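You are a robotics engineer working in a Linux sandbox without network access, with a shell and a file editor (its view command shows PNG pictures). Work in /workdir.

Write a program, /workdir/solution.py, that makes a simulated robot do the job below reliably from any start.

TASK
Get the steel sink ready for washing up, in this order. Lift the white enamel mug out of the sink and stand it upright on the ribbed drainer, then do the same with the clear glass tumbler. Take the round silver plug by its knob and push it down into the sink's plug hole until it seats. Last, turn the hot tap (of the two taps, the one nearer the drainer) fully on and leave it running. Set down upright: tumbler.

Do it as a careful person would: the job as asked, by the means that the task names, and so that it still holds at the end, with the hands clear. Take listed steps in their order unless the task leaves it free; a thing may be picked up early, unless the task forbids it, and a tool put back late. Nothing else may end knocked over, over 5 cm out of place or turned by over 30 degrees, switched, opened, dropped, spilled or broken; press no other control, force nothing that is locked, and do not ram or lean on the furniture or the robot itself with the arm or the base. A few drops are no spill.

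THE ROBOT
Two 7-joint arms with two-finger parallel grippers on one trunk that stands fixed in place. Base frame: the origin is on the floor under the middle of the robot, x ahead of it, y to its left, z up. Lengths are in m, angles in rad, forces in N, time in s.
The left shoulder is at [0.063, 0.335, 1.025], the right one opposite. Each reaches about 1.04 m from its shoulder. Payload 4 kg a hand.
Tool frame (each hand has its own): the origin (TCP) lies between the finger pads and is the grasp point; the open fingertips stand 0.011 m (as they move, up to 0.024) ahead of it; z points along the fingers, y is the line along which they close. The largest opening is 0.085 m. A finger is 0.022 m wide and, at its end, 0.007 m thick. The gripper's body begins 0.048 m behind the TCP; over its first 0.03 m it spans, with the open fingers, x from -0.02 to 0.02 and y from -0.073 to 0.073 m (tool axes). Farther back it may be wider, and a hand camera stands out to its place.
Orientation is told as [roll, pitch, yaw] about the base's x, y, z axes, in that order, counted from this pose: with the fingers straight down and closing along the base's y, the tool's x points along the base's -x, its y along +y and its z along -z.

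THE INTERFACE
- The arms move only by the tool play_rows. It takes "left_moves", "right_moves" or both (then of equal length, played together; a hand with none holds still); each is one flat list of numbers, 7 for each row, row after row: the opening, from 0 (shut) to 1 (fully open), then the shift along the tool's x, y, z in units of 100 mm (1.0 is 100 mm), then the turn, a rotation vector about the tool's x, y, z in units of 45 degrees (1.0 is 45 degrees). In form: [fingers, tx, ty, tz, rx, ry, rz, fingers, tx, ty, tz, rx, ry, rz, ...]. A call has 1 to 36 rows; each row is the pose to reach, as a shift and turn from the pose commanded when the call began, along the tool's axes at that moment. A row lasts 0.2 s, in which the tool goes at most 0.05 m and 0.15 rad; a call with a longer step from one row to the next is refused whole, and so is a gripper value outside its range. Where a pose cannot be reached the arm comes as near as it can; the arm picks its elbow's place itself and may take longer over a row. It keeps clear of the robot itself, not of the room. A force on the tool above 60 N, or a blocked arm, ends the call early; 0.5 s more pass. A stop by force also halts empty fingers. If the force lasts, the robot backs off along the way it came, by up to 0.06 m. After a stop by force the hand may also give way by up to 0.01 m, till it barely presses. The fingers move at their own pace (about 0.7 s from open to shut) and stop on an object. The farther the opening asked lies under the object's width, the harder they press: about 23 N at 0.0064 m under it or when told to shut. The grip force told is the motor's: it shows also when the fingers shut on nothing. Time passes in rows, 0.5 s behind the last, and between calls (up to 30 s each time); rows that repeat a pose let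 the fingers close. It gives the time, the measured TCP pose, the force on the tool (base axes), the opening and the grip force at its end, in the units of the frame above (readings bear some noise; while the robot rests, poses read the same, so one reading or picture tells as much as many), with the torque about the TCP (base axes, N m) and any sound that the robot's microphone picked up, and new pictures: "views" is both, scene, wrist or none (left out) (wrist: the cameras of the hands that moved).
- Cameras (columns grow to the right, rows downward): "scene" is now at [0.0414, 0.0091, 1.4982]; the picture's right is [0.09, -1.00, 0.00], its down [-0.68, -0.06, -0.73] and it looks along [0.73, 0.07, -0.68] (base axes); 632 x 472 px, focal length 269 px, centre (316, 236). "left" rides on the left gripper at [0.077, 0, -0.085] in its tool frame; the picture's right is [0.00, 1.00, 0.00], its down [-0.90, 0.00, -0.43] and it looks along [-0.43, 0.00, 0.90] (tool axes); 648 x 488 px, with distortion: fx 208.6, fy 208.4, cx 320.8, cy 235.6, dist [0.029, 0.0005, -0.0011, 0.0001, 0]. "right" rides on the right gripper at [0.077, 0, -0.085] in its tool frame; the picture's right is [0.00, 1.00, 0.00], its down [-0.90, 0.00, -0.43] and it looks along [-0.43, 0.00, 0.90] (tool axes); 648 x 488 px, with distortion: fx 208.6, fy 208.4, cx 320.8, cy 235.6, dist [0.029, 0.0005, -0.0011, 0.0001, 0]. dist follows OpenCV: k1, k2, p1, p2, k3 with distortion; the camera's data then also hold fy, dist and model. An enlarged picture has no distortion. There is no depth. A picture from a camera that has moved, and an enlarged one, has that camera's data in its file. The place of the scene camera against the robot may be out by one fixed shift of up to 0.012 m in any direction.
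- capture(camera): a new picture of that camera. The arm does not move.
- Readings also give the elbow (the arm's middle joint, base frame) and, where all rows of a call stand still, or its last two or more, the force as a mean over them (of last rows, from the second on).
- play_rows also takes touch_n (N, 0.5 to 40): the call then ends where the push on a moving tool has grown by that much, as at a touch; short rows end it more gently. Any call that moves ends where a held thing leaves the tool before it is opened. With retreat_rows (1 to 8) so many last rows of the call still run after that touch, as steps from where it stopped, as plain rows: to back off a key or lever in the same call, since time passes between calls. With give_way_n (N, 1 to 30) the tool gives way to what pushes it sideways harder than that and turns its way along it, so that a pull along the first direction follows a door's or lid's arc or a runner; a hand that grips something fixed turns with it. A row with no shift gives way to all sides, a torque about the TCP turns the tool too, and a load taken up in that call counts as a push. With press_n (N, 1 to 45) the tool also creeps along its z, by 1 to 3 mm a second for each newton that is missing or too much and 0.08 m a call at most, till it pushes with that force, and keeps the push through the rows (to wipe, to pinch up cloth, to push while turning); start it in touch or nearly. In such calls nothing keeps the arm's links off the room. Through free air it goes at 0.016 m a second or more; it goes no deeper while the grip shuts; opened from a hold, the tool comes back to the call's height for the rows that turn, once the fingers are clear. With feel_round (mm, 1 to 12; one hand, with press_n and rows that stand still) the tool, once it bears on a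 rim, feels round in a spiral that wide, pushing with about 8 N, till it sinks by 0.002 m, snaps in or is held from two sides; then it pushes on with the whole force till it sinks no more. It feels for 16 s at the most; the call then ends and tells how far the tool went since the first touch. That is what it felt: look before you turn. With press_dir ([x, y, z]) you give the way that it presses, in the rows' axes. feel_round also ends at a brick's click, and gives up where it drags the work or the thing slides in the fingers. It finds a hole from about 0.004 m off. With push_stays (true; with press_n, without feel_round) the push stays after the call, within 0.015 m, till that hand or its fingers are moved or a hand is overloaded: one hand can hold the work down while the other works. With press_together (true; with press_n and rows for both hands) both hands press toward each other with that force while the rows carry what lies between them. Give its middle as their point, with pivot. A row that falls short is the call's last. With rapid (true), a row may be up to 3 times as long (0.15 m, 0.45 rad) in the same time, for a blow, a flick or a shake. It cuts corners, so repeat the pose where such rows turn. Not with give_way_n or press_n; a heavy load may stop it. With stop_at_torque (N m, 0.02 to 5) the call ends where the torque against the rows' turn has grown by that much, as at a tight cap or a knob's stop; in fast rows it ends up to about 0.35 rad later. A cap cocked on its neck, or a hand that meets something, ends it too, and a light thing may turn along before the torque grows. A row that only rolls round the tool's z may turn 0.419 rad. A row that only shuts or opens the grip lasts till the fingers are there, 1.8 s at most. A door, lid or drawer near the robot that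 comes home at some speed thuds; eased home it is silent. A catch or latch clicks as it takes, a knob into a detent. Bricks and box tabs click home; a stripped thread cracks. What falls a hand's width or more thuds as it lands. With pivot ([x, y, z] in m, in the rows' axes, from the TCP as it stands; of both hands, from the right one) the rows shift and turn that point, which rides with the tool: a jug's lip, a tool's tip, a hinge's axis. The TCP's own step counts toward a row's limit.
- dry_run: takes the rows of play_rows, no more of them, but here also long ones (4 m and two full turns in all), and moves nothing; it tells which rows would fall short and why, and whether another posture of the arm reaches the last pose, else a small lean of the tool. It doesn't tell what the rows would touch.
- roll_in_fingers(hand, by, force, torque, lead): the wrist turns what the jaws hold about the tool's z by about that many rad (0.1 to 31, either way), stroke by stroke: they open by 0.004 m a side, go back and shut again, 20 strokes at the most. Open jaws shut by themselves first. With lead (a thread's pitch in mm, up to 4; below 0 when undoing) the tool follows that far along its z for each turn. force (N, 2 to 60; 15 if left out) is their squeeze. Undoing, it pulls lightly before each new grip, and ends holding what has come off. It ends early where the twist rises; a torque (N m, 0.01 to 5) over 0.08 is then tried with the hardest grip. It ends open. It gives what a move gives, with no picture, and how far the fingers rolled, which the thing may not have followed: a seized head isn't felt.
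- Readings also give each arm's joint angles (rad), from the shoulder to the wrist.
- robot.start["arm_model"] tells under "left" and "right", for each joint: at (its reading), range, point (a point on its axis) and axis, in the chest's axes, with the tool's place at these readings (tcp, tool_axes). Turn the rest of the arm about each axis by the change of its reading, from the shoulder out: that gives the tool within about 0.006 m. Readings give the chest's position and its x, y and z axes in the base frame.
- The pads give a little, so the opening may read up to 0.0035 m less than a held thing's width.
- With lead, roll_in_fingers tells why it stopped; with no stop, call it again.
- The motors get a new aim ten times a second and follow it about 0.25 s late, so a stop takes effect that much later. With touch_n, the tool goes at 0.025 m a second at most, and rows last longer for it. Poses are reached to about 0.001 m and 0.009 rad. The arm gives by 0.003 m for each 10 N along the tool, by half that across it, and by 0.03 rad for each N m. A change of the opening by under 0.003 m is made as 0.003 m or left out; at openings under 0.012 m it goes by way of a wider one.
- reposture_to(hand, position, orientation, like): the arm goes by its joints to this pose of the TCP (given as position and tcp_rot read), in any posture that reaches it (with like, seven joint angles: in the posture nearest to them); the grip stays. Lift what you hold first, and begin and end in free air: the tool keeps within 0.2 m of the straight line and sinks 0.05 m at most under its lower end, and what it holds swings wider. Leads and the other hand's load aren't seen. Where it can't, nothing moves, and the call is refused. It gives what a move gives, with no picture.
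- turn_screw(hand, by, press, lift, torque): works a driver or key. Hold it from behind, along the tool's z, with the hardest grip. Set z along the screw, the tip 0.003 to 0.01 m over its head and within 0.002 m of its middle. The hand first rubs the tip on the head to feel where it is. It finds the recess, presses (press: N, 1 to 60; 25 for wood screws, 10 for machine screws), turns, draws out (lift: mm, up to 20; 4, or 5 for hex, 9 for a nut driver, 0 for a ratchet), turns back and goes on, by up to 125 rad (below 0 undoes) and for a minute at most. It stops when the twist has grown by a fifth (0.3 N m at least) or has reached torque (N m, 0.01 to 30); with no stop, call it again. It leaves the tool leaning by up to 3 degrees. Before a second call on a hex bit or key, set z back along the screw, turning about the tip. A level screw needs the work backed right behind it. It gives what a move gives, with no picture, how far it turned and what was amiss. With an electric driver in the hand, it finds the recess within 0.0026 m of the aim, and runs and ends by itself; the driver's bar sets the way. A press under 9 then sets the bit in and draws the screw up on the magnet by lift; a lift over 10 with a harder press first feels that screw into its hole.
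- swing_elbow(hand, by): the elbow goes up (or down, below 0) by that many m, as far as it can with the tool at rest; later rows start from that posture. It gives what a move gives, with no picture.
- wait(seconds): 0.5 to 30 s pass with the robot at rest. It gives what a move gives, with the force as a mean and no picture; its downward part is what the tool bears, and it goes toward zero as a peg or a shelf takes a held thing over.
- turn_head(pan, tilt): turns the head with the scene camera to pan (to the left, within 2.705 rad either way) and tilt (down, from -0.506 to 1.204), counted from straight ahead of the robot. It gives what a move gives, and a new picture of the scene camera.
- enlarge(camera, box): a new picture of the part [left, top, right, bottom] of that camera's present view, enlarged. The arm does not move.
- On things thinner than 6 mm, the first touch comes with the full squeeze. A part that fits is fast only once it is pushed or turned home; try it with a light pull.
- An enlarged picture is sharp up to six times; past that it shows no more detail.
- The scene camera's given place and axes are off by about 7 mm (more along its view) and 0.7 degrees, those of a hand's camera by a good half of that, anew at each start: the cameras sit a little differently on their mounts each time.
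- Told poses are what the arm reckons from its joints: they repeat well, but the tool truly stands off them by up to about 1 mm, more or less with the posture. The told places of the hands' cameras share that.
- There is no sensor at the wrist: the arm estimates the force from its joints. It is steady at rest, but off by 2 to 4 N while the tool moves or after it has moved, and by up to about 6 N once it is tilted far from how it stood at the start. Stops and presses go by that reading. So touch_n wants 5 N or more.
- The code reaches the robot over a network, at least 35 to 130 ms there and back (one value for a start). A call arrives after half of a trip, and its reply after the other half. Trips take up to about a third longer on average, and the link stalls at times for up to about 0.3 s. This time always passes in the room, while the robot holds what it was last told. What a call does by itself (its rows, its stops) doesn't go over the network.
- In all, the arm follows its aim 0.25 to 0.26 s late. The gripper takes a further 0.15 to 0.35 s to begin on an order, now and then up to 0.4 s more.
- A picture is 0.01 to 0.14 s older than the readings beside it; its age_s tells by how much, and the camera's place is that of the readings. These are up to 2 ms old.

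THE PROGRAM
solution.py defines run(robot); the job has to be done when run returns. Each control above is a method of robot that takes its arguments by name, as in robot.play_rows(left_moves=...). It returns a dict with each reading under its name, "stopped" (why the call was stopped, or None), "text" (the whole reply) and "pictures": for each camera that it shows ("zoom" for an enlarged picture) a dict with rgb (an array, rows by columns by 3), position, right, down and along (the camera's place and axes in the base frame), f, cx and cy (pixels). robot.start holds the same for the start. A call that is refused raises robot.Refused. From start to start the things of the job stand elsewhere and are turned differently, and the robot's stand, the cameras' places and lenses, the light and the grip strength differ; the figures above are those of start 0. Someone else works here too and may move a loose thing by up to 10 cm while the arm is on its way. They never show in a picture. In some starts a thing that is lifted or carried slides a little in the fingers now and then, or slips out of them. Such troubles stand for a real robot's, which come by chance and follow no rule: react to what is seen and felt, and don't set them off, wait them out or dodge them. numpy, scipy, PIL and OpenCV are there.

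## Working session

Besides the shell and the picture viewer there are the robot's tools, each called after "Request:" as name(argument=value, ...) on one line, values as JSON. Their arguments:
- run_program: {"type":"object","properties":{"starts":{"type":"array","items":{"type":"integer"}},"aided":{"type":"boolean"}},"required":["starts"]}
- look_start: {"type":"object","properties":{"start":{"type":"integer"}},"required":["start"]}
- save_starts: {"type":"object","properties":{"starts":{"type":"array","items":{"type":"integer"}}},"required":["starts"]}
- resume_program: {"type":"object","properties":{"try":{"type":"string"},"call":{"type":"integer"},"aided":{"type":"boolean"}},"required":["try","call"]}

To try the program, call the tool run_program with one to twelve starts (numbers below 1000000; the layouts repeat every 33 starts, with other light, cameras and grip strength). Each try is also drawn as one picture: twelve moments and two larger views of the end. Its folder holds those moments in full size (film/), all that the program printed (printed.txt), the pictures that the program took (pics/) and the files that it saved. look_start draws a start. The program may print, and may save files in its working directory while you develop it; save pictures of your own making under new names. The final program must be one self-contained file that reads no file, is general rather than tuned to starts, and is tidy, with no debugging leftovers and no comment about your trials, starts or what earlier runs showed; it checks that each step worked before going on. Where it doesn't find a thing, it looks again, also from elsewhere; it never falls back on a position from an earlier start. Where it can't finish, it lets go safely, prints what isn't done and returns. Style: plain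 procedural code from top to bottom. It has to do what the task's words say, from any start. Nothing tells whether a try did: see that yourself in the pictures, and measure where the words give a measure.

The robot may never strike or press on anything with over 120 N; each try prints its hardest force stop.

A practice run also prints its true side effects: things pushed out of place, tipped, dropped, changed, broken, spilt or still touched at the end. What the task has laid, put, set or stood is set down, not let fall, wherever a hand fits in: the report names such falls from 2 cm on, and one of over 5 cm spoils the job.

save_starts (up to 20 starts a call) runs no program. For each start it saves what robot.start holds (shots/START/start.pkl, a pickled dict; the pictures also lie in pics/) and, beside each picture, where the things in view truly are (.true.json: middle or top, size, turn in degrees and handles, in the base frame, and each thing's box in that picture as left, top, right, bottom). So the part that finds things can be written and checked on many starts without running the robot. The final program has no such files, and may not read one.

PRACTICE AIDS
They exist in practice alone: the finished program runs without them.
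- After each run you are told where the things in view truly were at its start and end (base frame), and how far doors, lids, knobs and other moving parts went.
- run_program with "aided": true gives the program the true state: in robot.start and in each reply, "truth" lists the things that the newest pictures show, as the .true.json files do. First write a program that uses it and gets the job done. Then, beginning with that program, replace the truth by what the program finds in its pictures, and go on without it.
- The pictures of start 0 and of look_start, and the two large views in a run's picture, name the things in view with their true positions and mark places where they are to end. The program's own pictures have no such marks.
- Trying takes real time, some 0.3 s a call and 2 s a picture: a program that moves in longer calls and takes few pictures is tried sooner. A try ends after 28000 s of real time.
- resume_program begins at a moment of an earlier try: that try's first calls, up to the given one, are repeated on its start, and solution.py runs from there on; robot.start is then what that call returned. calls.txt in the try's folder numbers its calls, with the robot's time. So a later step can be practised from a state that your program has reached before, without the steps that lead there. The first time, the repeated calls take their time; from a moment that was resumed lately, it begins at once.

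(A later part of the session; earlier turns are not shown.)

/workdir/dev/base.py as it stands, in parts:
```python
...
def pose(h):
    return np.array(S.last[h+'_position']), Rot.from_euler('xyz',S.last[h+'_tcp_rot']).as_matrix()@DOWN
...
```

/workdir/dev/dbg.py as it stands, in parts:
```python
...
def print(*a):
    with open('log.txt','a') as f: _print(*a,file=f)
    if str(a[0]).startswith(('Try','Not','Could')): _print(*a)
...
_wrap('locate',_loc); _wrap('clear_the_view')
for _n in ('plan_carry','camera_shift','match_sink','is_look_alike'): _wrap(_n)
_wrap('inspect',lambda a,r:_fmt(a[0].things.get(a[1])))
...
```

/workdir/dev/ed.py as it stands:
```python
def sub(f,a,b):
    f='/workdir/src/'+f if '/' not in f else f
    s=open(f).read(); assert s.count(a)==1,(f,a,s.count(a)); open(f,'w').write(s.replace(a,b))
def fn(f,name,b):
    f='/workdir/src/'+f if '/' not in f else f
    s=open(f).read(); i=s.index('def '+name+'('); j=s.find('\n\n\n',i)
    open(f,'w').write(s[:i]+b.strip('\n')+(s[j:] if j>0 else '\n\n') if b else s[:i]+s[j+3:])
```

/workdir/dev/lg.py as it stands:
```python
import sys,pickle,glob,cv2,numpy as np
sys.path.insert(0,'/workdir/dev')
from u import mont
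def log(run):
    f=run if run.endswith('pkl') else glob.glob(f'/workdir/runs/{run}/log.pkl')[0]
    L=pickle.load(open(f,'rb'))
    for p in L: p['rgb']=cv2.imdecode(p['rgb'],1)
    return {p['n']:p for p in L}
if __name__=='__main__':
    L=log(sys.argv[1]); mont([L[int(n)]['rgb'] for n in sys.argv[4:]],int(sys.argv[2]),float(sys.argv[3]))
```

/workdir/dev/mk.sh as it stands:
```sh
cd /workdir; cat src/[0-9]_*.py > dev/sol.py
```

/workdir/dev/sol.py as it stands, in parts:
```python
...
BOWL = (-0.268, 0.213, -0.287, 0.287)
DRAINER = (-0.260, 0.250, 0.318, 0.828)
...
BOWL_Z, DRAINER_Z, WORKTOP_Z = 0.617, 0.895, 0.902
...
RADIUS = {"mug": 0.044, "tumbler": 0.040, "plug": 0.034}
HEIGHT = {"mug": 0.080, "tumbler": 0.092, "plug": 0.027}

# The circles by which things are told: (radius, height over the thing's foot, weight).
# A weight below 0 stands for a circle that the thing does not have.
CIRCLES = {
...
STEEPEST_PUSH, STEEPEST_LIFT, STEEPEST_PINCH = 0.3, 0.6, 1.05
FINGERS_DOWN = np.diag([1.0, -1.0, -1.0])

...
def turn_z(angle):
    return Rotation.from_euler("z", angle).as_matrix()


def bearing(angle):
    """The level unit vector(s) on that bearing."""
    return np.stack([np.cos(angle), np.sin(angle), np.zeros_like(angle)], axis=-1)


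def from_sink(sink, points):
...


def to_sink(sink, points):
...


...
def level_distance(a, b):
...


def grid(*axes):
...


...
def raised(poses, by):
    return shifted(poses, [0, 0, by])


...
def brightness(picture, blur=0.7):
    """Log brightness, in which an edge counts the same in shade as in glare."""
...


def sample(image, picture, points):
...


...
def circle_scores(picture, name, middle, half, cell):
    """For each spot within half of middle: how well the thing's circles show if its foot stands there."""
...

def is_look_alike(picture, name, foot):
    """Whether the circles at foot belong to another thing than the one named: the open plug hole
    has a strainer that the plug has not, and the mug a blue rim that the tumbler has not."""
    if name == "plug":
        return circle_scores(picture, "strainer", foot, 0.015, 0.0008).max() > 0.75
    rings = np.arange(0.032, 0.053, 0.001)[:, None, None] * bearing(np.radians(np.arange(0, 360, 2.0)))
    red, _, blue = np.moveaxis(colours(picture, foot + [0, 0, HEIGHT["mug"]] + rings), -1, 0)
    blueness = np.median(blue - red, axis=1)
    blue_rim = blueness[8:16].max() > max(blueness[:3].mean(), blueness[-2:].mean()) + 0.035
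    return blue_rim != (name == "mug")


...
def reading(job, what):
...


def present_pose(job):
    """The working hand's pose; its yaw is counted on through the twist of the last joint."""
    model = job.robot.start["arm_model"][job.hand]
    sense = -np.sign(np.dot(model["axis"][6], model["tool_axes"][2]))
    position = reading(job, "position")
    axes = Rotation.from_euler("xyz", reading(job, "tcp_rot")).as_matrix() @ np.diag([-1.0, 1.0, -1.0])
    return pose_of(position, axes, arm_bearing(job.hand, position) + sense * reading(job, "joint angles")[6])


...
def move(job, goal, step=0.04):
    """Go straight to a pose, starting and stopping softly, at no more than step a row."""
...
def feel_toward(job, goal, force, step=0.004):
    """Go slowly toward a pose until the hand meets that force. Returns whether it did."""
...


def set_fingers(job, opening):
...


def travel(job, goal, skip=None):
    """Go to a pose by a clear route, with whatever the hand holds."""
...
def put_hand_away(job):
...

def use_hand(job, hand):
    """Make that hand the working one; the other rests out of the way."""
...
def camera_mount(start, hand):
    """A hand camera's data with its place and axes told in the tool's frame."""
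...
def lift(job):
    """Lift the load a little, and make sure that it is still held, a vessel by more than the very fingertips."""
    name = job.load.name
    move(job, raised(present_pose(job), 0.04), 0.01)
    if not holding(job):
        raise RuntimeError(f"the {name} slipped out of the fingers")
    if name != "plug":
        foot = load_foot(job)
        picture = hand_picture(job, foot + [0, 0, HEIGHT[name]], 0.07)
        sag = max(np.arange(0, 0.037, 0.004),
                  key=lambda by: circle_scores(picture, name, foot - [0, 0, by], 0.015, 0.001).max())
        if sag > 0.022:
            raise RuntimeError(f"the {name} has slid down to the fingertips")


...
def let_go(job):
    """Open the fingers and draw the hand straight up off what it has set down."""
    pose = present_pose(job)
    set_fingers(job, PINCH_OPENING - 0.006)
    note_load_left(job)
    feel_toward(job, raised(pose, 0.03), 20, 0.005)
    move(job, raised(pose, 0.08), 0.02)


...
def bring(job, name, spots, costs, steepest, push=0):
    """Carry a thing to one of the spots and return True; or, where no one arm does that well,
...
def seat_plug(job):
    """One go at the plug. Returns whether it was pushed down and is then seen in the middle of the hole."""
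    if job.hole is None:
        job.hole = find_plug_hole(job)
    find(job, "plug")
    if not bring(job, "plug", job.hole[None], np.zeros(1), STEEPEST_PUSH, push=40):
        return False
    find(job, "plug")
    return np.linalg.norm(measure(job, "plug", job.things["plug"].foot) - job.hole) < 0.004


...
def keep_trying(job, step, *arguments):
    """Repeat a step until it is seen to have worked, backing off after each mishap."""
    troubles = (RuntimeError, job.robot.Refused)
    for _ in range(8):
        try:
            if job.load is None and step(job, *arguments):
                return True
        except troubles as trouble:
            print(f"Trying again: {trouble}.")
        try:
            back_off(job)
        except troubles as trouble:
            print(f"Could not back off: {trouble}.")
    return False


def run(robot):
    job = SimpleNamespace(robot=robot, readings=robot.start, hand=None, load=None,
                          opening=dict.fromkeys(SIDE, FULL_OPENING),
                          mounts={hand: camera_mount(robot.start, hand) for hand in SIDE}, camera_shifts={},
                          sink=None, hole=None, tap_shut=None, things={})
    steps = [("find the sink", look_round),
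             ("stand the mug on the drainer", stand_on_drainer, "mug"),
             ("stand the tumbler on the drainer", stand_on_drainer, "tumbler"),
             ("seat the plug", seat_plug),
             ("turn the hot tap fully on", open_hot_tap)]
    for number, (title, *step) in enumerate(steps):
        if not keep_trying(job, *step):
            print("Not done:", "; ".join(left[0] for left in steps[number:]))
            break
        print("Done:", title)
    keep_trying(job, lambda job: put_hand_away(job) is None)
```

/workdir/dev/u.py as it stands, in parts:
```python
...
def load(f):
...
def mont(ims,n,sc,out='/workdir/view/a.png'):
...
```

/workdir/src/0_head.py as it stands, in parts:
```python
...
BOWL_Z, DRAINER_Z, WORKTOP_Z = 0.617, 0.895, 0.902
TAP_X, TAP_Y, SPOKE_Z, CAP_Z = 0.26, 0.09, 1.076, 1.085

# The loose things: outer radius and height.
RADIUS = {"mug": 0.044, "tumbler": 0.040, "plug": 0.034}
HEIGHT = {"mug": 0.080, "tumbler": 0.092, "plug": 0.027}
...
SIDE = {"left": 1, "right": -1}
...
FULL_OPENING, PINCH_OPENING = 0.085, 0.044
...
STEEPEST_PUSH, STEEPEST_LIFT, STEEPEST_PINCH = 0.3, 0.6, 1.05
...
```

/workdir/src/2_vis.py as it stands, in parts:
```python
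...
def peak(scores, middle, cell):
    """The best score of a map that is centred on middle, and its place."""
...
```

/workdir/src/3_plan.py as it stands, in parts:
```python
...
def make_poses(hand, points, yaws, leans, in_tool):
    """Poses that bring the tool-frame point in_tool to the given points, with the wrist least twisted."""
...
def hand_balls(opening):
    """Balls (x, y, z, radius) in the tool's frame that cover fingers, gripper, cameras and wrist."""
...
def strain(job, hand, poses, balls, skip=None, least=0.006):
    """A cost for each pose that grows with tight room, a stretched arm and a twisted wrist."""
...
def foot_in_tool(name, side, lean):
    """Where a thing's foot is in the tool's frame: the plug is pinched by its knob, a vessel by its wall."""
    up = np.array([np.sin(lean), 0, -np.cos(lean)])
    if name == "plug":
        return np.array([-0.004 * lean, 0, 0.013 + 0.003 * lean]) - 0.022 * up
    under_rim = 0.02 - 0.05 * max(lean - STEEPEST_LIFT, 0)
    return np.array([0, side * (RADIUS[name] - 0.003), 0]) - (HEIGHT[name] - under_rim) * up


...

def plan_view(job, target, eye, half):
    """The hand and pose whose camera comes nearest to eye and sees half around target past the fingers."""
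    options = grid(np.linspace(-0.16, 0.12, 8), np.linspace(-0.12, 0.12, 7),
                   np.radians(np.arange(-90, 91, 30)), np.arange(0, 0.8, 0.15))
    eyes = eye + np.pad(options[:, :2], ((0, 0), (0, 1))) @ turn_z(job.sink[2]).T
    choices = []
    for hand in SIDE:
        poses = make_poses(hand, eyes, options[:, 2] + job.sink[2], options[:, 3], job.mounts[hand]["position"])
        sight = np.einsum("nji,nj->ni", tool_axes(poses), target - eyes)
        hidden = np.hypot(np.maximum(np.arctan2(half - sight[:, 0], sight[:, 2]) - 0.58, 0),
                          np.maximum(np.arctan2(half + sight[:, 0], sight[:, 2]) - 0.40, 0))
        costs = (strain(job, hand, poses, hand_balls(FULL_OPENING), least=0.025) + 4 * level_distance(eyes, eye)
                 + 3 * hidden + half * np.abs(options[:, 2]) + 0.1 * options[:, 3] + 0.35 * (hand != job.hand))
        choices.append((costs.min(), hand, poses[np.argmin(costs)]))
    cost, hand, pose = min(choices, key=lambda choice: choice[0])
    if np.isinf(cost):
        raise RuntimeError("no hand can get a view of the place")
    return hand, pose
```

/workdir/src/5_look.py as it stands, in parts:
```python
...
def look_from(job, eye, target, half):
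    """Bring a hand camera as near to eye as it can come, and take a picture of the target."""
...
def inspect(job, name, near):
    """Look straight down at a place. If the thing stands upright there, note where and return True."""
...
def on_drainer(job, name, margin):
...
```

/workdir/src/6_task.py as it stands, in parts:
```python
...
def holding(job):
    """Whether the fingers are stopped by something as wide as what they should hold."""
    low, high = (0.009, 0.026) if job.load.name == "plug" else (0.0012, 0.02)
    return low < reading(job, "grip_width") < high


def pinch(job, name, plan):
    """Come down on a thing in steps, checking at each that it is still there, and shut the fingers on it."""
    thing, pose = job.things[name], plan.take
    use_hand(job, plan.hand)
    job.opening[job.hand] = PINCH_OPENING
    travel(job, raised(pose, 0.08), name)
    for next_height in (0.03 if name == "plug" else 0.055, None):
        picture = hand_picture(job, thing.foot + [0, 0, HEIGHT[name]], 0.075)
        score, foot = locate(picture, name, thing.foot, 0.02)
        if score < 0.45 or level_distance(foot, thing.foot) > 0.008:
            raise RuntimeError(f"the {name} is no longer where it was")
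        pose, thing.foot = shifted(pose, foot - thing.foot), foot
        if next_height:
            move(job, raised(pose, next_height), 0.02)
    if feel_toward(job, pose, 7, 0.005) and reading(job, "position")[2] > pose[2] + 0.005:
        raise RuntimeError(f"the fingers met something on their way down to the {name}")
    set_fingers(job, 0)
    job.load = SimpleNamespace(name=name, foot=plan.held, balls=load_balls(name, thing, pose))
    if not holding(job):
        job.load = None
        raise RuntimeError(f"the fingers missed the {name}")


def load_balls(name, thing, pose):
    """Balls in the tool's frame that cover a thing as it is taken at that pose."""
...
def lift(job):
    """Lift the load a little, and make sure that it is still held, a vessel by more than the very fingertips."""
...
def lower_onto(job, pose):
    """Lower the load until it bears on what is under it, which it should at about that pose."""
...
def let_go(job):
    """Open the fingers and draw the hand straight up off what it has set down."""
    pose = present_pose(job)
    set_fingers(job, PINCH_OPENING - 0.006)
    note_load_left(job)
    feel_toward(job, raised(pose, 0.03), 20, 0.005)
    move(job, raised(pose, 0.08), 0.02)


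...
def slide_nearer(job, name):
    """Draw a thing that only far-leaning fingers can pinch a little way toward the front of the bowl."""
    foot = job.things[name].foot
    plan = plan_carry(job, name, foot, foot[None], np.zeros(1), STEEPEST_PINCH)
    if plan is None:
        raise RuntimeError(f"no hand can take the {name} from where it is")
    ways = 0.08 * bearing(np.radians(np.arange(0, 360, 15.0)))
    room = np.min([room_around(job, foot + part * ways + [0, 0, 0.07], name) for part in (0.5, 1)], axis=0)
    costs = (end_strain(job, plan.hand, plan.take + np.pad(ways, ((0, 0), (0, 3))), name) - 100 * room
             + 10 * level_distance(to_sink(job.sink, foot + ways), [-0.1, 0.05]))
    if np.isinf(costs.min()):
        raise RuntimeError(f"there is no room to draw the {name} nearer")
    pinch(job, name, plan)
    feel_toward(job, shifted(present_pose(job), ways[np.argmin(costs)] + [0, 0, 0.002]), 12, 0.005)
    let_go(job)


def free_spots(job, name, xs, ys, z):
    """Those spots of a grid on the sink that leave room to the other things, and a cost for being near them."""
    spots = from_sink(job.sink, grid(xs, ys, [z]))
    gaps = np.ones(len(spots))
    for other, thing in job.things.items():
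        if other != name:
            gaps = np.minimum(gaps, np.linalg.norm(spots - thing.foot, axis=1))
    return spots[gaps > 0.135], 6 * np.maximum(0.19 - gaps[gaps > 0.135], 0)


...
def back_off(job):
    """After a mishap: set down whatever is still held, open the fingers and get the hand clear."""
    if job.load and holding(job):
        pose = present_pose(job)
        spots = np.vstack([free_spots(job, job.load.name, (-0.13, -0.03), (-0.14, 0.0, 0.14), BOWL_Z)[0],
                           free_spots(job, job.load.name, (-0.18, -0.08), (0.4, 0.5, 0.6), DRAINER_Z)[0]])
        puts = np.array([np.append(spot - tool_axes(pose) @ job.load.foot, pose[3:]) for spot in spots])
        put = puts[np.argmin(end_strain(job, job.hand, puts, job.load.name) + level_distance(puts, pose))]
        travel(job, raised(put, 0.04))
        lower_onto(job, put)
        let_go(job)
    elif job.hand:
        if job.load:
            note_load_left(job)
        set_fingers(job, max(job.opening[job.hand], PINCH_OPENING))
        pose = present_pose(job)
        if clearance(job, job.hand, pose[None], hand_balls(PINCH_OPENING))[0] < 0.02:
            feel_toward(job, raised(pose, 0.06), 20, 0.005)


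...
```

```bash
cd /workdir && cat dev/u.py | head -40; cat > dev/t9.py <<'E'
import sys,time; sys.path.insert(0,'/workdir/dev')
from lg import *
from sol import *
SL,H=0.66,0.022
def fit(pictures, near, half, SL=SL,H=H,R=0.034):
    rim = Rotation.from_euler("y", -SL).apply(R * bearing(np.radians(np.arange(0, 360, 15.0))))
    middle = near + [0, 0, H]
    for span, step, turn, band in ((half, 0.006, 45, 0.25), (0.008, 0.001, 5, 0.06)):
        ticks = np.arange(-span, span + step / 2, step)
        middles, rises = middle + grid(ticks, ticks, [0]), np.radians(np.arange(0, 360, turn))
        rims = np.array([rim @ turn_z(rise).T for rise in rises])
        contrast = 0.0
        for picture in pictures:
            around, *inside = (sample(brightness(picture), picture, middles[:, None, None] + size * rims) for size in (1 + band, 1 - band, 0.4))
            contrast += np.minimum(around - np.maximum(*inside), 0.5).mean(axis=2) / len(pictures)
        place, turn = np.unravel_index(np.argmax(contrast), contrast.shape)
        middle = middles[place]
    return contrast.max(), middle, rises[turn]
if __name__=='__main__':
    L=log('023_start139')
    for n,p in L.items():
        if 170<n<250: print(n,p['by'],p['position'].round(3))
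    near=np.array([.59,.036,.617])
    for ns in ([175],[186],[188],[175,186],[186,188],[197],[205],[197,205]):
        t=time.time(); print(ns,fit([L[n] for n in ns],near,.03),time.time()-t)
    for ns in ([177,182],[199,201],[207]):
        t=time.time(); print(ns,fit([L[n] for n in ns],np.array([.70,-.128,.617]),.26),time.time()-t)
E
python3 dev/t9.py
```

```text
import json,numpy as np,cv2,glob,os
from PIL import Image
def load(f):
    f=f.rsplit('.png',1)[0]
    c=json.load(open(f+'.json'))
    for k in('position','right','down','along','dist'):
        if k in c: c[k]=np.array(c[k],float)
    c['rgb']=np.array(Image.open(f+'.png').convert('RGB')); return c
def ray(c,u,v):
    if 'dist' in c:
        K=np.array([[c['f'],0,c['cx']],[0,c['fy'],c['cy']],[0,0,1]])
        x,y=cv2.undistortPoints(np.array([[[u,v]]],float),K,c['dist'])[0,0]
    else: x,y=(u-c['cx'])/c['f'],(v-c['cy'])/c.get('fy',c['f'])
    return c['along']+x*c['right']+y*c['down']
def hit(c,u,v,z,ax=2):
    d=ray(c,u,v); return c['position']+d*(z-c['position'][ax])/d[ax]
import pickle
def data():
    return {int(f.split('start')[1].split('/')[0]):pickle.load(open(f,'rb')) for f in sorted(glob.glob('/workdir/runs/012_start*/data.pkl'),key=lambda f:int(f.split('start')[1].split('/')[0]))}
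def mont(ims,n,sc,out='/workdir/view/a.png'):
    h=int(max(i.shape[0] for i in ims)*sc); w=int(max(i.shape[1] for i in ims)*sc)
    W=np.zeros((h*((len(ims)+n-1)//n),w*n,3),np.uint8)
    for k,im in enumerate(ims):
        if im.ndim==2: im=np.dstack([im]*3)
        im=cv2.resize(np.clip(im,0,255).astype(np.uint8),(int(im.shape[1]*sc),int(im.shape[0]*sc)),interpolation=cv2.INTER_AREA)
        W[h*(k//n):h*(k//n)+im.shape[0],w*(k%n):w*(k%n)+im.shape[1]]=im
    Image.fromarray(W).save(out)
def taxis(t):
    c=np.array(t['centre'],float); c[2]=t['foot_top_z'][0]
    if t['name']=='enamel mug':
        a=np.radians(t['yaw']); c[:2]-=0.016*np.array([np.cos(a),np.sin(a)])
    return c
np.set_printoptions(precision=4,suppress=True,linewidth=200)
175 ['inspect', 'look_from', 'hand_picture', 'enlarge_at'] [0.624 0.05  0.894]
177 ['survey', 'look_from', 'hand_picture', 'enlarge_at'] [ 0.657 -0.007  1.16 ]
182 ['survey', 'look_from', 'hand_picture', 'enlarge_at'] [ 0.655 -0.207  1.161]
184 ['inspect', 'look_from', 'hand_picture', 'enlarge_at'] [ 0.736 -0.126  0.894]
186 ['inspect', 'look_from', 'hand_picture', 'enlarge_at'] [0.595 0.04  0.895]
188 ['carry', 'pinch', 'hand_picture', 'enlarge_at'] [0.66  0.079 0.818]
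190 ['carry', 'pinch', 'hand_picture', 'enlarge_at'] [0.657 0.073 0.766]
197 ['inspect', 'look_from', 'hand_picture', 'enlarge_at'] [0.63  0.035 0.894]
199 ['survey', 'look_from', 'hand_picture', 'enlarge_at'] [ 0.698 -0.046  1.16 ]
201 ['survey', 'look_from', 'hand_picture', 'enlarge_at'] [ 0.654 -0.207  1.16 ]
203 ['inspect', 'look_from', 'hand_picture', 'enlarge_at'] [ 0.737 -0.124  0.894]
205 ['inspect', 'look_from', 'hand_picture', 'enlarge_at'] [0.627 0.043 0.895]
207 ['survey', 'look_from', 'hand_picture', 'enlarge_at'] [ 0.577 -0.127  1.159]
209 ['inspect', 'look_from', 'hand_picture', 'enlarge_at'] [ 0.735 -0.126  0.893]
211 ['inspect', 'look_from', 'hand_picture', 'enlarge_at'] [0.628 0.044 0.895]
213 ['inspect', 'look_from', 'hand_picture', 'enlarge_at'] [0.814 0.065 0.893]
218 ['survey', 'look_from', 'hand_picture', 'enlarge_at'] [0.723 0.525 1.242]
220 ['survey', 'look_from', 'hand_picture', 'enlarge_at'] [0.682 0.366 1.241]
222 ['survey', 'look_from', 'hand_picture', 'enlarge_at'] [0.604 0.448 1.24 ]
225 ['survey', 'look_from', 'hand_picture', 'enlarge_at'] [0.723 0.526 1.242]
227 ['survey', 'look_from', 'hand_picture', 'enlarge_at'] [0.682 0.366 1.239]
229 ['survey', 'look_from', 'hand_picture', 'enlarge_at'] [0.603 0.447 1.241]
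231 ['survey', 'look_from', 'hand_picture', 'enlarge_at'] [ 0.657 -0.007  1.16 ]
236 ['survey', 'look_from', 'hand_picture', 'enlarge_at'] [ 0.655 -0.206  1.16 ]
238 ['inspect', 'look_from', 'hand_picture', 'enlarge_at'] [ 0.733 -0.123  0.895]
240 ['inspect', 'look_from', 'hand_picture', 'enlarge_at'] [0.627 0.042 0.895]
242 ['survey', 'look_from', 'hand_picture', 'enlarge_at'] [ 0.577 -0.124  1.161]
244 ['inspect', 'look_from', 'hand_picture', 'enlarge_at'] [ 0.734 -0.123  0.893]
246 ['inspect', 'look_from', 'hand_picture', 'enlarge_at'] [0.626 0.042 0.894]
248 ['inspect', 'look_from', 'hand_picture', 'enlarge_at'] [0.815 0.066 0.894]
[175] (np.float32(0.5), array([0.589, 0.042, 0.639]), np.float64(4.71238898038469)) 0.16486072540283203
[186] (np.float32(0.5), array([0.591, 0.039, 0.639]), np.float64(4.71238898038469)) 0.15617799758911133
[188] (np.float32(0.36708263), array([0.595, 0.038, 0.639]), np.float64(2.6179938779914944)) 0.1434617042541504
[175, 186] (np.float32(0.43281844), array([0.59 , 0.04 , 0.639]), np.float64(4.625122517784973)) 0.26220130920410156
[186, 188] (np.float32(0.40124774), array([0.591, 0.039, 0.639]), np.float64(4.71238898038469)) 0.25878286361694336
[197] (np.float32(0.45148006), array([0.583, 0.044, 0.639]), np.float64(5.323254218582705)) 0.1502821445465088
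[205] (np.float32(0.48769602), array([0.583, 0.045, 0.639]), np.float64(5.323254218582705)) 0.14936065673828125
[197, 205] (np.float32(0.46879524), array([0.583, 0.044, 0.639]), np.float64(5.323254218582705)) 0.2800557613372803
[177, 182] (np.float32(0.18509156), array([0.593, 0.038, 0.639]), np.float64(1.5707963267948966)) 0.8500375747680664
[199, 201] (np.float32(0.15703428), array([0.589, 0.04 , 0.639]), np.float64(4.537856055185257)) 0.7582550048828125
[207] (np.float32(0.29099992), array([0.584, 0.046, 0.639]), np.float64(5.323254218582705)) 0.4126579761505127
```

```bash
cd /workdir && cp -r src dev/src_before_flip && python3 - <<'E'
import sys; sys.path.insert(0,'dev')
from ed import *
sub('0_head.py','''HEIGHT = {"mug": 0.080, "tumbler": 0.092, "plug": 0.027}
''','''HEIGHT = {"mug": 0.080, "tumbler": 0.092, "plug": 0.027}
# A plug that has fallen on its knob: the slope of its disc and the height of the disc's middle.
UPTURNED_SLOPE, UPTURNED_HEIGHT = 0.66, 0.022
''')
sub('2_vis.py','''def is_look_alike(picture, name, foot):
    """Whether the circles at foot belong to another thing than the one named: the open plug hole
    has a strainer that the plug has not, and the mug a blue rim that the tumbler has not."""
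    if name == "plug":
        return circle_scores(picture, "strainer", foot, 0.015, 0.0008).max() > 0.75
''','''def fit_upturned_plug(pictures, near, half):
    """Where within half of near the black underside of a plug that lies on its knob shows best:
    its contrast to the steel around (0.5 at most), the spot under it, and the bearing of its raised edge."""
    rim = Rotation.from_euler("y", -UPTURNED_SLOPE).apply(RADIUS["plug"] * bearing(np.radians(np.arange(0, 360, 15.0))))
    for span, step, turn, band in ((half, 0.005, 30, 0.2), (0.006, 0.001, 5, 0.07)):
        ticks = np.arange(-span, span + step / 2, step)
        spots, rises = near + grid(ticks, ticks, [0]), np.radians(np.arange(0, 360, turn))
        middles = spots[:, None, None] + [0, 0, UPTURNED_HEIGHT]
        rims = np.array([rim @ turn_z(rise).T for rise in rises])
        contrast = 0.0
        for picture in pictures:
            around, edge, inner = (sample(brightness(picture), picture, middles + size * rims)
                                   for size in (1 + band, 1 - band, 0.4))
            contrast += np.minimum(around - np.maximum(edge, inner), 0.5).mean(axis=2) / len(pictures)
        best_spot, best_rise = np.unravel_index(np.argmax(contrast), contrast.shape)
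        near = spots[best_spot]
    return contrast.max(), near, rises[best_rise]


def is_look_alike(picture, name, foot):
    """Whether the circles at foot are not those of the named thing standing upright: the open plug hole
    has a strainer, an upturned plug is black, and the mug has a blue rim that the tumbler has not."""
    if name == "plug":
        return (circle_scores(picture, "strainer", foot, 0.015, 0.0008).max() > 0.75
                or fit_upturned_plug([picture], foot, 0.015)[0] > 0.3)
''')
E
sh dev/mk.sh; cat > dev/t10.py <<'E'
import sys,time,re; sys.path.insert(0,'/workdir/dev')
from lg import *
from sol import *
from multiprocessing import Pool
def one(run):
    L=log(run); txt=open(f'/workdir/runs/{run}/log.txt').read(); a=[];b=[]
    for m in re.finditer(r'is_look_alike pic#(\d+) plug \[([^\]]*)\] -> (\w+)',txt):
        foot=np.array(m[2].split(),float); a.append((round(float(fit_upturned_plug([L[int(m[1])]],foot,.015)[0]),2),m[3],run,int(m[1])))
    for n,p in L.items():
        if p['by'][0]=='survey' and len(b)<6:
            area=BOWL if p['position'][2]<1.2 else DRAINER
            mid=from_sink(p['sink'],[(area[0]+area[1])/2,(area[2]+area[3])/2,BOWL_Z if area is BOWL else DRAINER_Z])
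            c,f,_=fit_upturned_plug([p],mid,.25); b.append((round(float(c),2),area is BOWL,run,n,to_sink(p['sink'],f).round(2)))
    return a,b
if __name__=='__main__':
    runs=[f.split('/')[-2] for f in glob.glob('/workdir/runs/02[123]_*/log.pkl')]
    R=Pool(4).map(one,runs)
    A=sorted(sum([r[0] for r in R],[]),key=lambda x:-x[0]); B=sorted(sum([r[1] for r in R],[]),key=lambda x:-x[0])
    print(len(A),A[:12]); print(len(B),B[:12], np.percentile([b[0] for b in B],[50,90]))
    L=log('023_start139')
    for n in (177,182,199,201,207): print(n,fit_upturned_plug([L[n]],np.array([.70,-.128,.617]),.25))
E
nproc; time python3 dev/t10.py
```

```text
2
145 [(0.5, 'False', '023_start139', 186), (0.31, 'False', '022_start118', 132), (0.3, 'False', '022_start120', 124), (0.3, 'False', '022_start116', 154), (0.29, 'False', '023_start127', 108), (0.29, 'False', '021_start108', 107), (0.29, 'False', '022_start122', 103), (0.28, 'False', '021_start104', 107), (0.28, 'False', '023_start128', 143), (0.27, 'False', '023_start132', 138), (0.23, 'False', '022_start113', 110), (0.22, 'False', '023_start126', 130)]
169 [(0.33, False, '022_start120', 17, array([-0.2 ,  0.36,  0.9 ])), (0.32, False, '021_start104', 17, array([-0.17,  0.37,  0.9 ])), (0.32, False, '023_start128', 15, array([-0.13,  0.53,  0.9 ])), (0.32, False, '021_start111', 15, array([-0.21,  0.51,  0.9 ])), (0.32, False, '021_start108', 17, array([-0.2 ,  0.36,  0.9 ])), (0.32, False, '022_start117', 15, array([-0.22,  0.51,  0.9 ])), (0.32, False, '022_start117', 17, array([-0.2 ,  0.36,  0.9 ])), (0.32, False, '023_start129', 17, array([-0.19,  0.35,  0.89])), (0.32, False, '022_start122', 17, array([-0.18,  0.35,  0.9 ])), (0.32, False, '022_start115', 17, array([-0.18,  0.37,  0.89])), (0.31, False, '023_start124',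 15, array([-0.15,  0.52,  0.9 ])), (0.31, False, '023_start139', 15, array([-0.16,  0.52,  0.9 ]))] [0.24 0.31]
177 (np.float32(0.49588445), array([0.591, 0.042, 0.617]), np.float64(4.625122517784973))
182 (np.float32(0.16212964), array([ 0.524, -0.358,  0.617]), np.float64(1.3962634015954636))
199 (np.float32(0.44131827), array([0.591, 0.042, 0.617]), np.float64(4.71238898038469))
201 (np.float32(0.13412984), array([0.945, 0.082, 0.617]), np.float64(4.625122517784973))
207 (np.float32(0.3132631), array([0.585, 0.047, 0.617]), np.float64(5.235987755982989))
real	1m15.499s
user	2m8.925s
sys	0m12.591s
```

```bash
cd /workdir && python3 - <<'E'
import sys; sys.path.insert(0,'dev')
from lg import *
ims=[]
for r,n in (('022_start118',132),('022_start120',124),('022_start120',17),('023_start139',207),('023_start139',177),('023_start139',182)):
    ims.append(log(r)[n]['rgb'])
mont(ims,3,.66)
E
```

```text
(no output)
```

View /workdir/view/a.png

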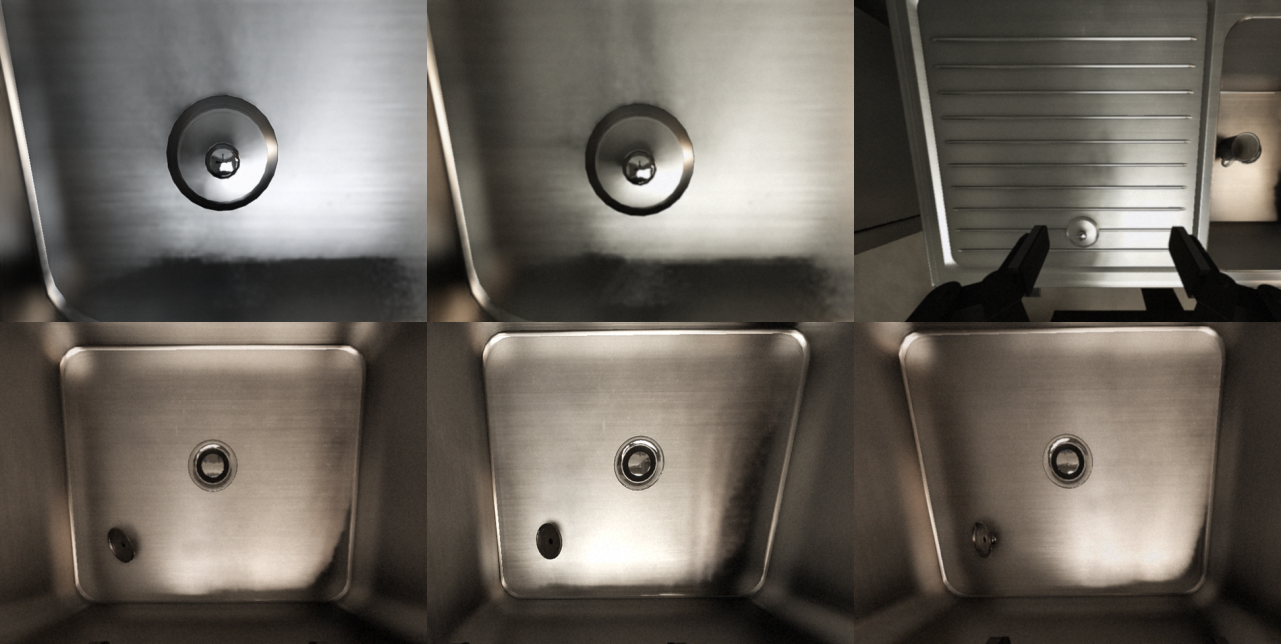

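```bash
cd /workdir && python3 - <<'E'
import sys; sys.path.insert(0,'dev')
from ed import *
sub('2_vis.py','''            around, edge, inner = (sample(brightness(picture), picture, middles + size * rims)
                                   for size in (1 + band, 1 - band, 0.4))
            contrast += np.minimum(around - np.maximum(edge, inner), 0.5).mean(axis=2) / len(pictures)
''','''            around, *inside = (sample(brightness(picture), picture, middles + size * rims)
                               for size in (1 + band, 1 - band, 0.65, 0.4))
            contrast += np.minimum(around - np.max(inside, axis=0), 0.5).mean(axis=2) / len(pictures)
''')
# --- looking
fn('5_look.py','survey','''
def middle_of(job, area):
    return from_sink(job.sink, [np.mean(area[:2]), np.mean(area[2:]), BOWL_Z if area is BOWL else DRAINER_Z])


def overview(job, area, offset):
    """A picture of the whole bowl or drainer, from that far beside its middle."""
    middle = middle_of(job, area)
    eye = middle + turn_z(job.sink[2]) @ [*offset, 0.543 if area is BOWL else 0.345]
    return look_from(job, eye, middle + [0, 0, 0.04], 0.28)


def survey(job, area, names):
    """Look over the bowl or the drainer, from more places if need be, and note which of the things stand there."""
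    middle, cell = middle_of(job, area), 0.0012
    for name in names:
        job.things.pop(name, None)
    maps = {name: [] for name in names}
    for offsets in (OVERVIEWS[:2], OVERVIEWS[2:]):
        for offset in offsets:
            picture = overview(job, area, offset)
            for name in names:
                maps[name].append(circle_scores(picture, name, middle, 0.26, cell))
        for name in names:
            scores = np.sort(maps[name], axis=0)[-2:].mean(axis=0)
            for _ in range(4):
                score, foot = peak(scores, middle, cell)
                if name in job.things or score < 0.5:
                    break
                cv2.circle(scores, cv2.minMaxLoc(scores)[3], int(0.035 / cell), 0, -1)
                if all(np.linalg.norm(foot - other.foot) > 0.05 for other in job.things.values()):
                    inspect(job, name, foot)
        if all(name in job.things for name in names):
            return
''')
fn('5_look.py','find','''
def seek(job, name):
    """Look for a thing, first where it was last seen, then all over the sink. Returns whether it is seen standing."""
    areas = (DRAINER, BOWL) if name == "plug" else (BOWL, DRAINER)
    if name in job.things:
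        if inspect(job, name, job.things[name].foot):
            return True
        areas = (DRAINER, BOWL) if on_drainer(job, name, -0.05) else (BOWL, DRAINER)
    for area in areas:
        survey(job, area, [name])
        if name in job.things:
            return True
    return False


def find(job, name):
    if not seek(job, name):
        raise RuntimeError(f"the {name} is not to be seen standing anywhere")


def find_upturned_plug(job):
    """The spot where the plug lies on its knob, and the bearing of its raised edge."""
    for area in (BOWL, DRAINER):
        pictures = [overview(job, area, offset) for offset in OVERVIEWS]
        spot = fit_upturned_plug(pictures, middle_of(job, area), 0.26)[1]
        pictures = [look_from(job, spot + [-0.05, y, 0.22], spot, 0.06) for y in (0.06, -0.06)]
        contrast, spot, rise = fit_upturned_plug(pictures, spot, 0.02)
        if contrast > 0.25:
            return spot, rise
    raise RuntimeError("the plug is not to be seen anywhere")
''')
sub('0_head.py','''TAP_X, TAP_Y, SPOKE_Z, CAP_Z = 0.26, 0.09, 1.076, 1.085
''','''TAP_X, TAP_Y, SPOKE_Z, CAP_Z = 0.26, 0.09, 1.076, 1.085
# From how far beside its middle the bowl or the drainer is looked over.
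OVERVIEWS = ((0.0, 0.08), (-0.04, -0.08), (-0.12, 0.0))
''')
# --- planning
sub('3_plan.py','''    under_rim = 0.02 - 0.05 * max(lean - STEEPEST_LIFT, 0)
''','''    under_rim = np.interp(lean, (0, STEEPEST_LIFT, STEEPEST_PINCH), (0.04, 0.03, 0))
''')
fn('3_plan.py','end_strain','''
def end_strain(job, hand, poses, name, opening=PINCH_OPENING):
    """The strain of coming straight down on a thing, or with it, at each pose."""
    balls = hand_balls(opening)
    return np.maximum(strain(job, hand, poses, balls[balls[:, 2] < -0.02], name),
                      strain(job, hand, raised(poses, 0.08), balls, name))
''')
sub('3_plan.py','''def plan_view(job''','''def plan_turn_over(job, spot, rise, spots):
    """The easiest way to take an upturned plug across its disc and lean the hand till the knob is uppermost,
    or else to lay it on another spot, crosswise to the sink, from where that is easier. None if there is none."""
    held, choices = np.array([0, 0, 0.006]), []
    leans = np.arange(-0.6, 1.31, 0.1)
    facing, take_leans = grid((0, np.pi), leans[leans < 0.65]).T
    spot_of, yaws, put_leans = grid(range(len(spots)), np.radians(np.arange(0, 360, 20)), leans).T
    swing = put_leans - take_leans[:, None]
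    tilt_left = np.pi - UPTURNED_SLOPE * np.cos(facing)[:, None] - swing
    outcome = np.select([tilt_left < 1.0, swing == 0], [2 * tilt_left, 5 + np.abs(np.cos(yaws - job.sink[2]))], np.inf)
    for hand in SIDE:
        takes = make_poses(hand, spot + [0, 0, UPTURNED_HEIGHT], rise + facing, take_leans, held)
        puts = make_poses(hand, spots[spot_of.astype(int)] + [0, 0, 0.026], yaws, put_leans, held)
        costs = (outcome + end_strain(job, hand, takes, "plug", FULL_OPENING)[:, None]
                 + end_strain(job, hand, puts, "plug", FULL_OPENING) + 2 * np.abs(puts[:, 2] - spot[2]))
        take, put = np.unravel_index(np.argmin(costs), costs.shape)
        choices.append(SimpleNamespace(cost=costs.min(), hand=hand, held=held, take=takes[take], put=puts[put]))
    best = min(choices, key=lambda choice: choice.cost)
    return best if best.cost < np.inf else None


def plan_view(job''')
# --- task
sub('6_task.py','''    low, high = (0.009, 0.026) if job.load.name == "plug" else (0.0012, 0.02)
    return low < reading(job, "grip_width") < high
''','''    return job.load.widths[0] < reading(job, "grip_width") < job.load.widths[1]
''')
sub('6_task.py','''    job.load = SimpleNamespace(name=name, foot=plan.held, balls=load_balls(name, thing, pose))
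''','''    job.load = SimpleNamespace(name=name, foot=plan.held, balls=load_balls(name, thing, pose),
                               widths=(0.009, 0.026) if name == "plug" else (0.0012, 0.026))
''')
sub('6_task.py','''    set_fingers(job, PINCH_OPENING - 0.006)
''','''    set_fingers(job, job.load.widths[1] + 0.012)
''')
sub('6_task.py','''def free_spots(job''','''def turn_plug_over(job):
    """Take a plug that has fallen on its knob across its disc, and set it down to settle the right way up."""
    spot, rise = find_upturned_plug(job)
    spots = np.vstack([free_spots(job, "plug", (-0.09, 0.0, 0.09), (-0.1, 0.1), BOWL_Z)[0],
                       free_spots(job, "plug", (-0.15, -0.05, 0.05), (0.42, 0.52, 0.62, 0.72), DRAINER_Z)[0]])
    plan = plan_turn_over(job, spot, rise, spots)
    if plan is None:
        raise RuntimeError("no hand can take the upturned plug from where it lies")
    use_hand(job, plan.hand)
    job.opening[job.hand] = FULL_OPENING
    travel(job, raised(plan.take, 0.07))
    feel_toward(job, plan.take, 7, 0.005)
    set_fingers(job, 0)
    job.load = SimpleNamespace(name="plug", foot=plan.held, balls=[[*plan.held, 0.034]], widths=(0.055, 0.073))
    lift(job)
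    set_down(job, plan.put)


def free_spots(job''')
fn('6_task.py','carry','''
def set_down(job, pose, push=0):
    """Bring the load down at about that pose, push it down with that force, and let go."""
    travel(job, raised(pose, 0.04 if job.load.name == "plug" else 0.06))
    lower_onto(job, pose)
    if push and not feel_toward(job, raised(present_pose(job), -0.05), push, 0.002):
        raise RuntimeError(f"the {job.load.name} gave no resistance")
    let_go(job)


def carry(job, name, plan, push=0):
    pinch(job, name, plan)
    lift(job)
    set_down(job, plan.put, push)
''')
sub('6_task.py','''        put = puts[np.argmin(end_strain(job, job.hand, puts, job.load.name) + level_distance(puts, pose))]
        travel(job, raised(put, 0.04))
        lower_onto(job, put)
        let_go(job)
''','''        set_down(job, puts[np.argmin(end_strain(job, job.hand, puts, job.load.name) + level_distance(puts, pose))])
''')
E
grep -n "0\.08)\|0\.055\|0\.022\|0\.037" src/6_task.py src/3_plan.py
```

```text
src/6_task.py:14:    travel(job, raised(pose, 0.08), name)
src/6_task.py:15:    for next_height in (0.03 if name == "plug" else 0.055, None):
src/6_task.py:38:        balls.append((middle + 0.055 * bearing(thing.handle), 0.025))
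src/6_task.py:51:        sag = max(np.arange(0, 0.037, 0.004),
src/6_task.py:53:        if sag > 0.022:
src/6_task.py:81:    move(job, raised(pose, 0.08), 0.02)
src/6_task.py:137:    job.load = SimpleNamespace(name="plug", foot=plan.held, balls=[[*plan.held, 0.034]], widths=(0.055, 0.073))
src/6_task.py:178:                           free_spots(job, job.load.name, (-0.18, -0.08), (0.4, 0.5, 0.6), DRAINER_Z)[0]])
src/6_task.py:208:    score, middle = locate(look_from(job, near + [0, 0, 0.145], near, 0.055), name, near, 0.012)
src/6_task.py:217:        score, hole = locate(look_from(job, near + offset, near, 0.08), "plug hole", near, 0.04)
src/3_plan.py:131:        return np.array([-0.004 * lean, 0, 0.013 + 0.003 * lean]) - 0.022 * up
src/3_plan.py:140:                      strain(job, hand, raised(poses, 0.08), balls, name))
```

```bash
cd /workdir && python3 - <<'E'
import sys; sys.path.insert(0,'dev')
from ed import *
sub('0_head.py','''FINGERS_DOWN =''','''# How far the hand comes straight down on a thing, and goes straight up off it.
HOVER = 0.1
FINGERS_DOWN =''')
sub('3_plan.py','raised(poses, 0.08), balls, name))','raised(poses, HOVER), balls, name))')
sub('6_task.py','''    travel(job, raised(pose, 0.08), name)
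    for next_height in (0.03 if name == "plug" else 0.055, None):
''','''    travel(job, raised(pose, HOVER), name)
    for next_height in (thing.foot[2] + HEIGHT[name] + 0.036 - pose[2], None):
''')
sub('6_task.py','''    feel_toward(job, raised(pose, 0.03), 20, 0.005)
    move(job, raised(pose, 0.08), 0.02)''','''    feel_toward(job, raised(pose, 0.04), 20, 0.005)
    move(job, raised(pose, HOVER), 0.02)''')
sub('6_task.py','np.arange(0, 0.037, 0.004)','np.arange(0, 0.045, 0.004)')
sub('6_task.py','has slid down to the fingertips','has slid far down in the fingers')
sub('6_task.py','''"""Lift the load a little, and make sure that it is still held, a vessel by more than the very fingertips."""''','''"""Lift the load a little, and make sure that it is still held, a vessel still deep in the fingers."""''')
sub('6_task.py','''    find(job, "plug")
    if not bring(''','''    if not seek(job, "plug"):
        turn_plug_over(job)
        return False
    if not bring(''')
sub('6_task.py','for _ in range(8):','for _ in range(10):')
E
sed -i "s/('plan_carry','camera_shift'/('plan_turn_over','fit_upturned_plug','plan_carry','camera_shift'/" dev/dbg.py
python3 - <<'E'
import sys,pickle; sys.path.insert(0,'/workdir/dev')
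from lg import *
L=log('023_start139')
sh={p['cam']:p['shift'] for p in L.values() if p['shift'] is not None}
st=pickle.load(open('/workdir/shots/7/start.pkl','rb'))
import sol
m={h:{k:(v.tolist() if hasattr(v,'tolist') else v) for k,v in sol.camera_mount(st,h).items() if k in('position','right','down','along','f','cx','cy')} for h in('left','right')}
am={h:{k:np.array(v).tolist() for k,v in st['arm_model'][h].items()} for h in m}
open('/workdir/dev/exp3.py','w').write(f'''
def run(robot):
    robot.start['arm_model']={am!r}
    m={m!r}
    m={{h:{{**{{k:np.array(v) for k,v in d.items()}},'rgb':np.zeros((488,648,3))}} for h,d in m.items()}}
    job = SimpleNamespace(robot=robot, readings=robot.start, hand='left', load=None, opening=dict.fromkeys(SIDE, FULL_OPENING), mounts=m,
        camera_shifts={{h:np.array(v) for h,v in { {h:v.tolist() for h,v in sh.items()}!r}.items()}}, sink=np.array({L[175]['sink'].tolist()}), hole=np.array([0.7307,-0.1275,0.617]), tap_shut=None,
        things=dict(mug=SimpleNamespace(foot=np.array([.597,.487,.895]),handle=-.785),tumbler=SimpleNamespace(foot=np.array([.759,.399,.895]),handle=None),plug=SimpleNamespace(foot=np.array([0.5847,0.0907,0.617]),handle=None)))
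    print('Try: seat',keep_trying(job,seat_plug)); keep_trying(job,open_hot_tap); put_hand_away(job)
''')
E
sh dev/mk.sh; cat dev/sol.py dev/exp3.py dev/dbg.py > solution.py; python3 -c "import solution"; sed -n 170,176p runs/023_start139/calls.txt | cut -c1-150
```

```text
170 310.5 s play_rows
171 312.5 s play_rows
172 313.9 s play_rows
173 315.7 s play_rows
174 317.0 s play_rows
175 317.1 s enlarge
176 319.6 s play_rows
```

Request:
resume_program(try="023_start139", call=174, aided=true)

```text
start 139: the program ran to its end; ended at 513 s after 100 calls; force stops 0; side effects: none; picture: runs/024_start139/film.png
truly, at the start (base frame, m): enamel mug middle [0.659, 0.002, 0.657], turned -96.0 degrees; catering sink drainer top [0.725, 0.445, 0.895], turned -90.0 degrees; tumbler middle [0.835, -0.172, 0.663], turned 1.0 degrees; plug middle [0.635, 0.264, 0.908], turned 146.0 degrees; catering sink plug hole top [0.73, -0.128, 0.617], turned -90.0 degrees; hot tap head middle [0.99, -0.038, 1.073], turned to 0.0 degrees (shut 0.0, open 85.0)
truly, at the end (base frame, m): enamel mug middle [0.608, 0.476, 0.935], turned -45.0 degrees; catering sink drainer top [0.725, 0.445, 0.895], turned -90.0 degrees; tumbler middle [0.759, 0.399, 0.941], turned 30.0 degrees; plug middle [0.729, -0.128, 0.63], turned -124.0 degrees; catering sink plug hole top [0.73, -0.128, 0.617], turned -90.0 degrees; hot tap head middle [0.99, -0.038, 1.073], turned to 85.0 degrees (shut 0.0, open 85.0)
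truly, parts that move: hot tap head turns from 0 (shut) to 85 (open) degrees: 0 at the start, 0 to 85 on the way, 85 at the end; cold tap head turns from 0 (shut) to 85 (open) degrees: 0 at the start, 0 to 0 on the way, 0 at the end
Trying again: stopped in row 6 (right hand): the held thing left the tool; the commanded pose is now the measured one.
Try: seat True
```

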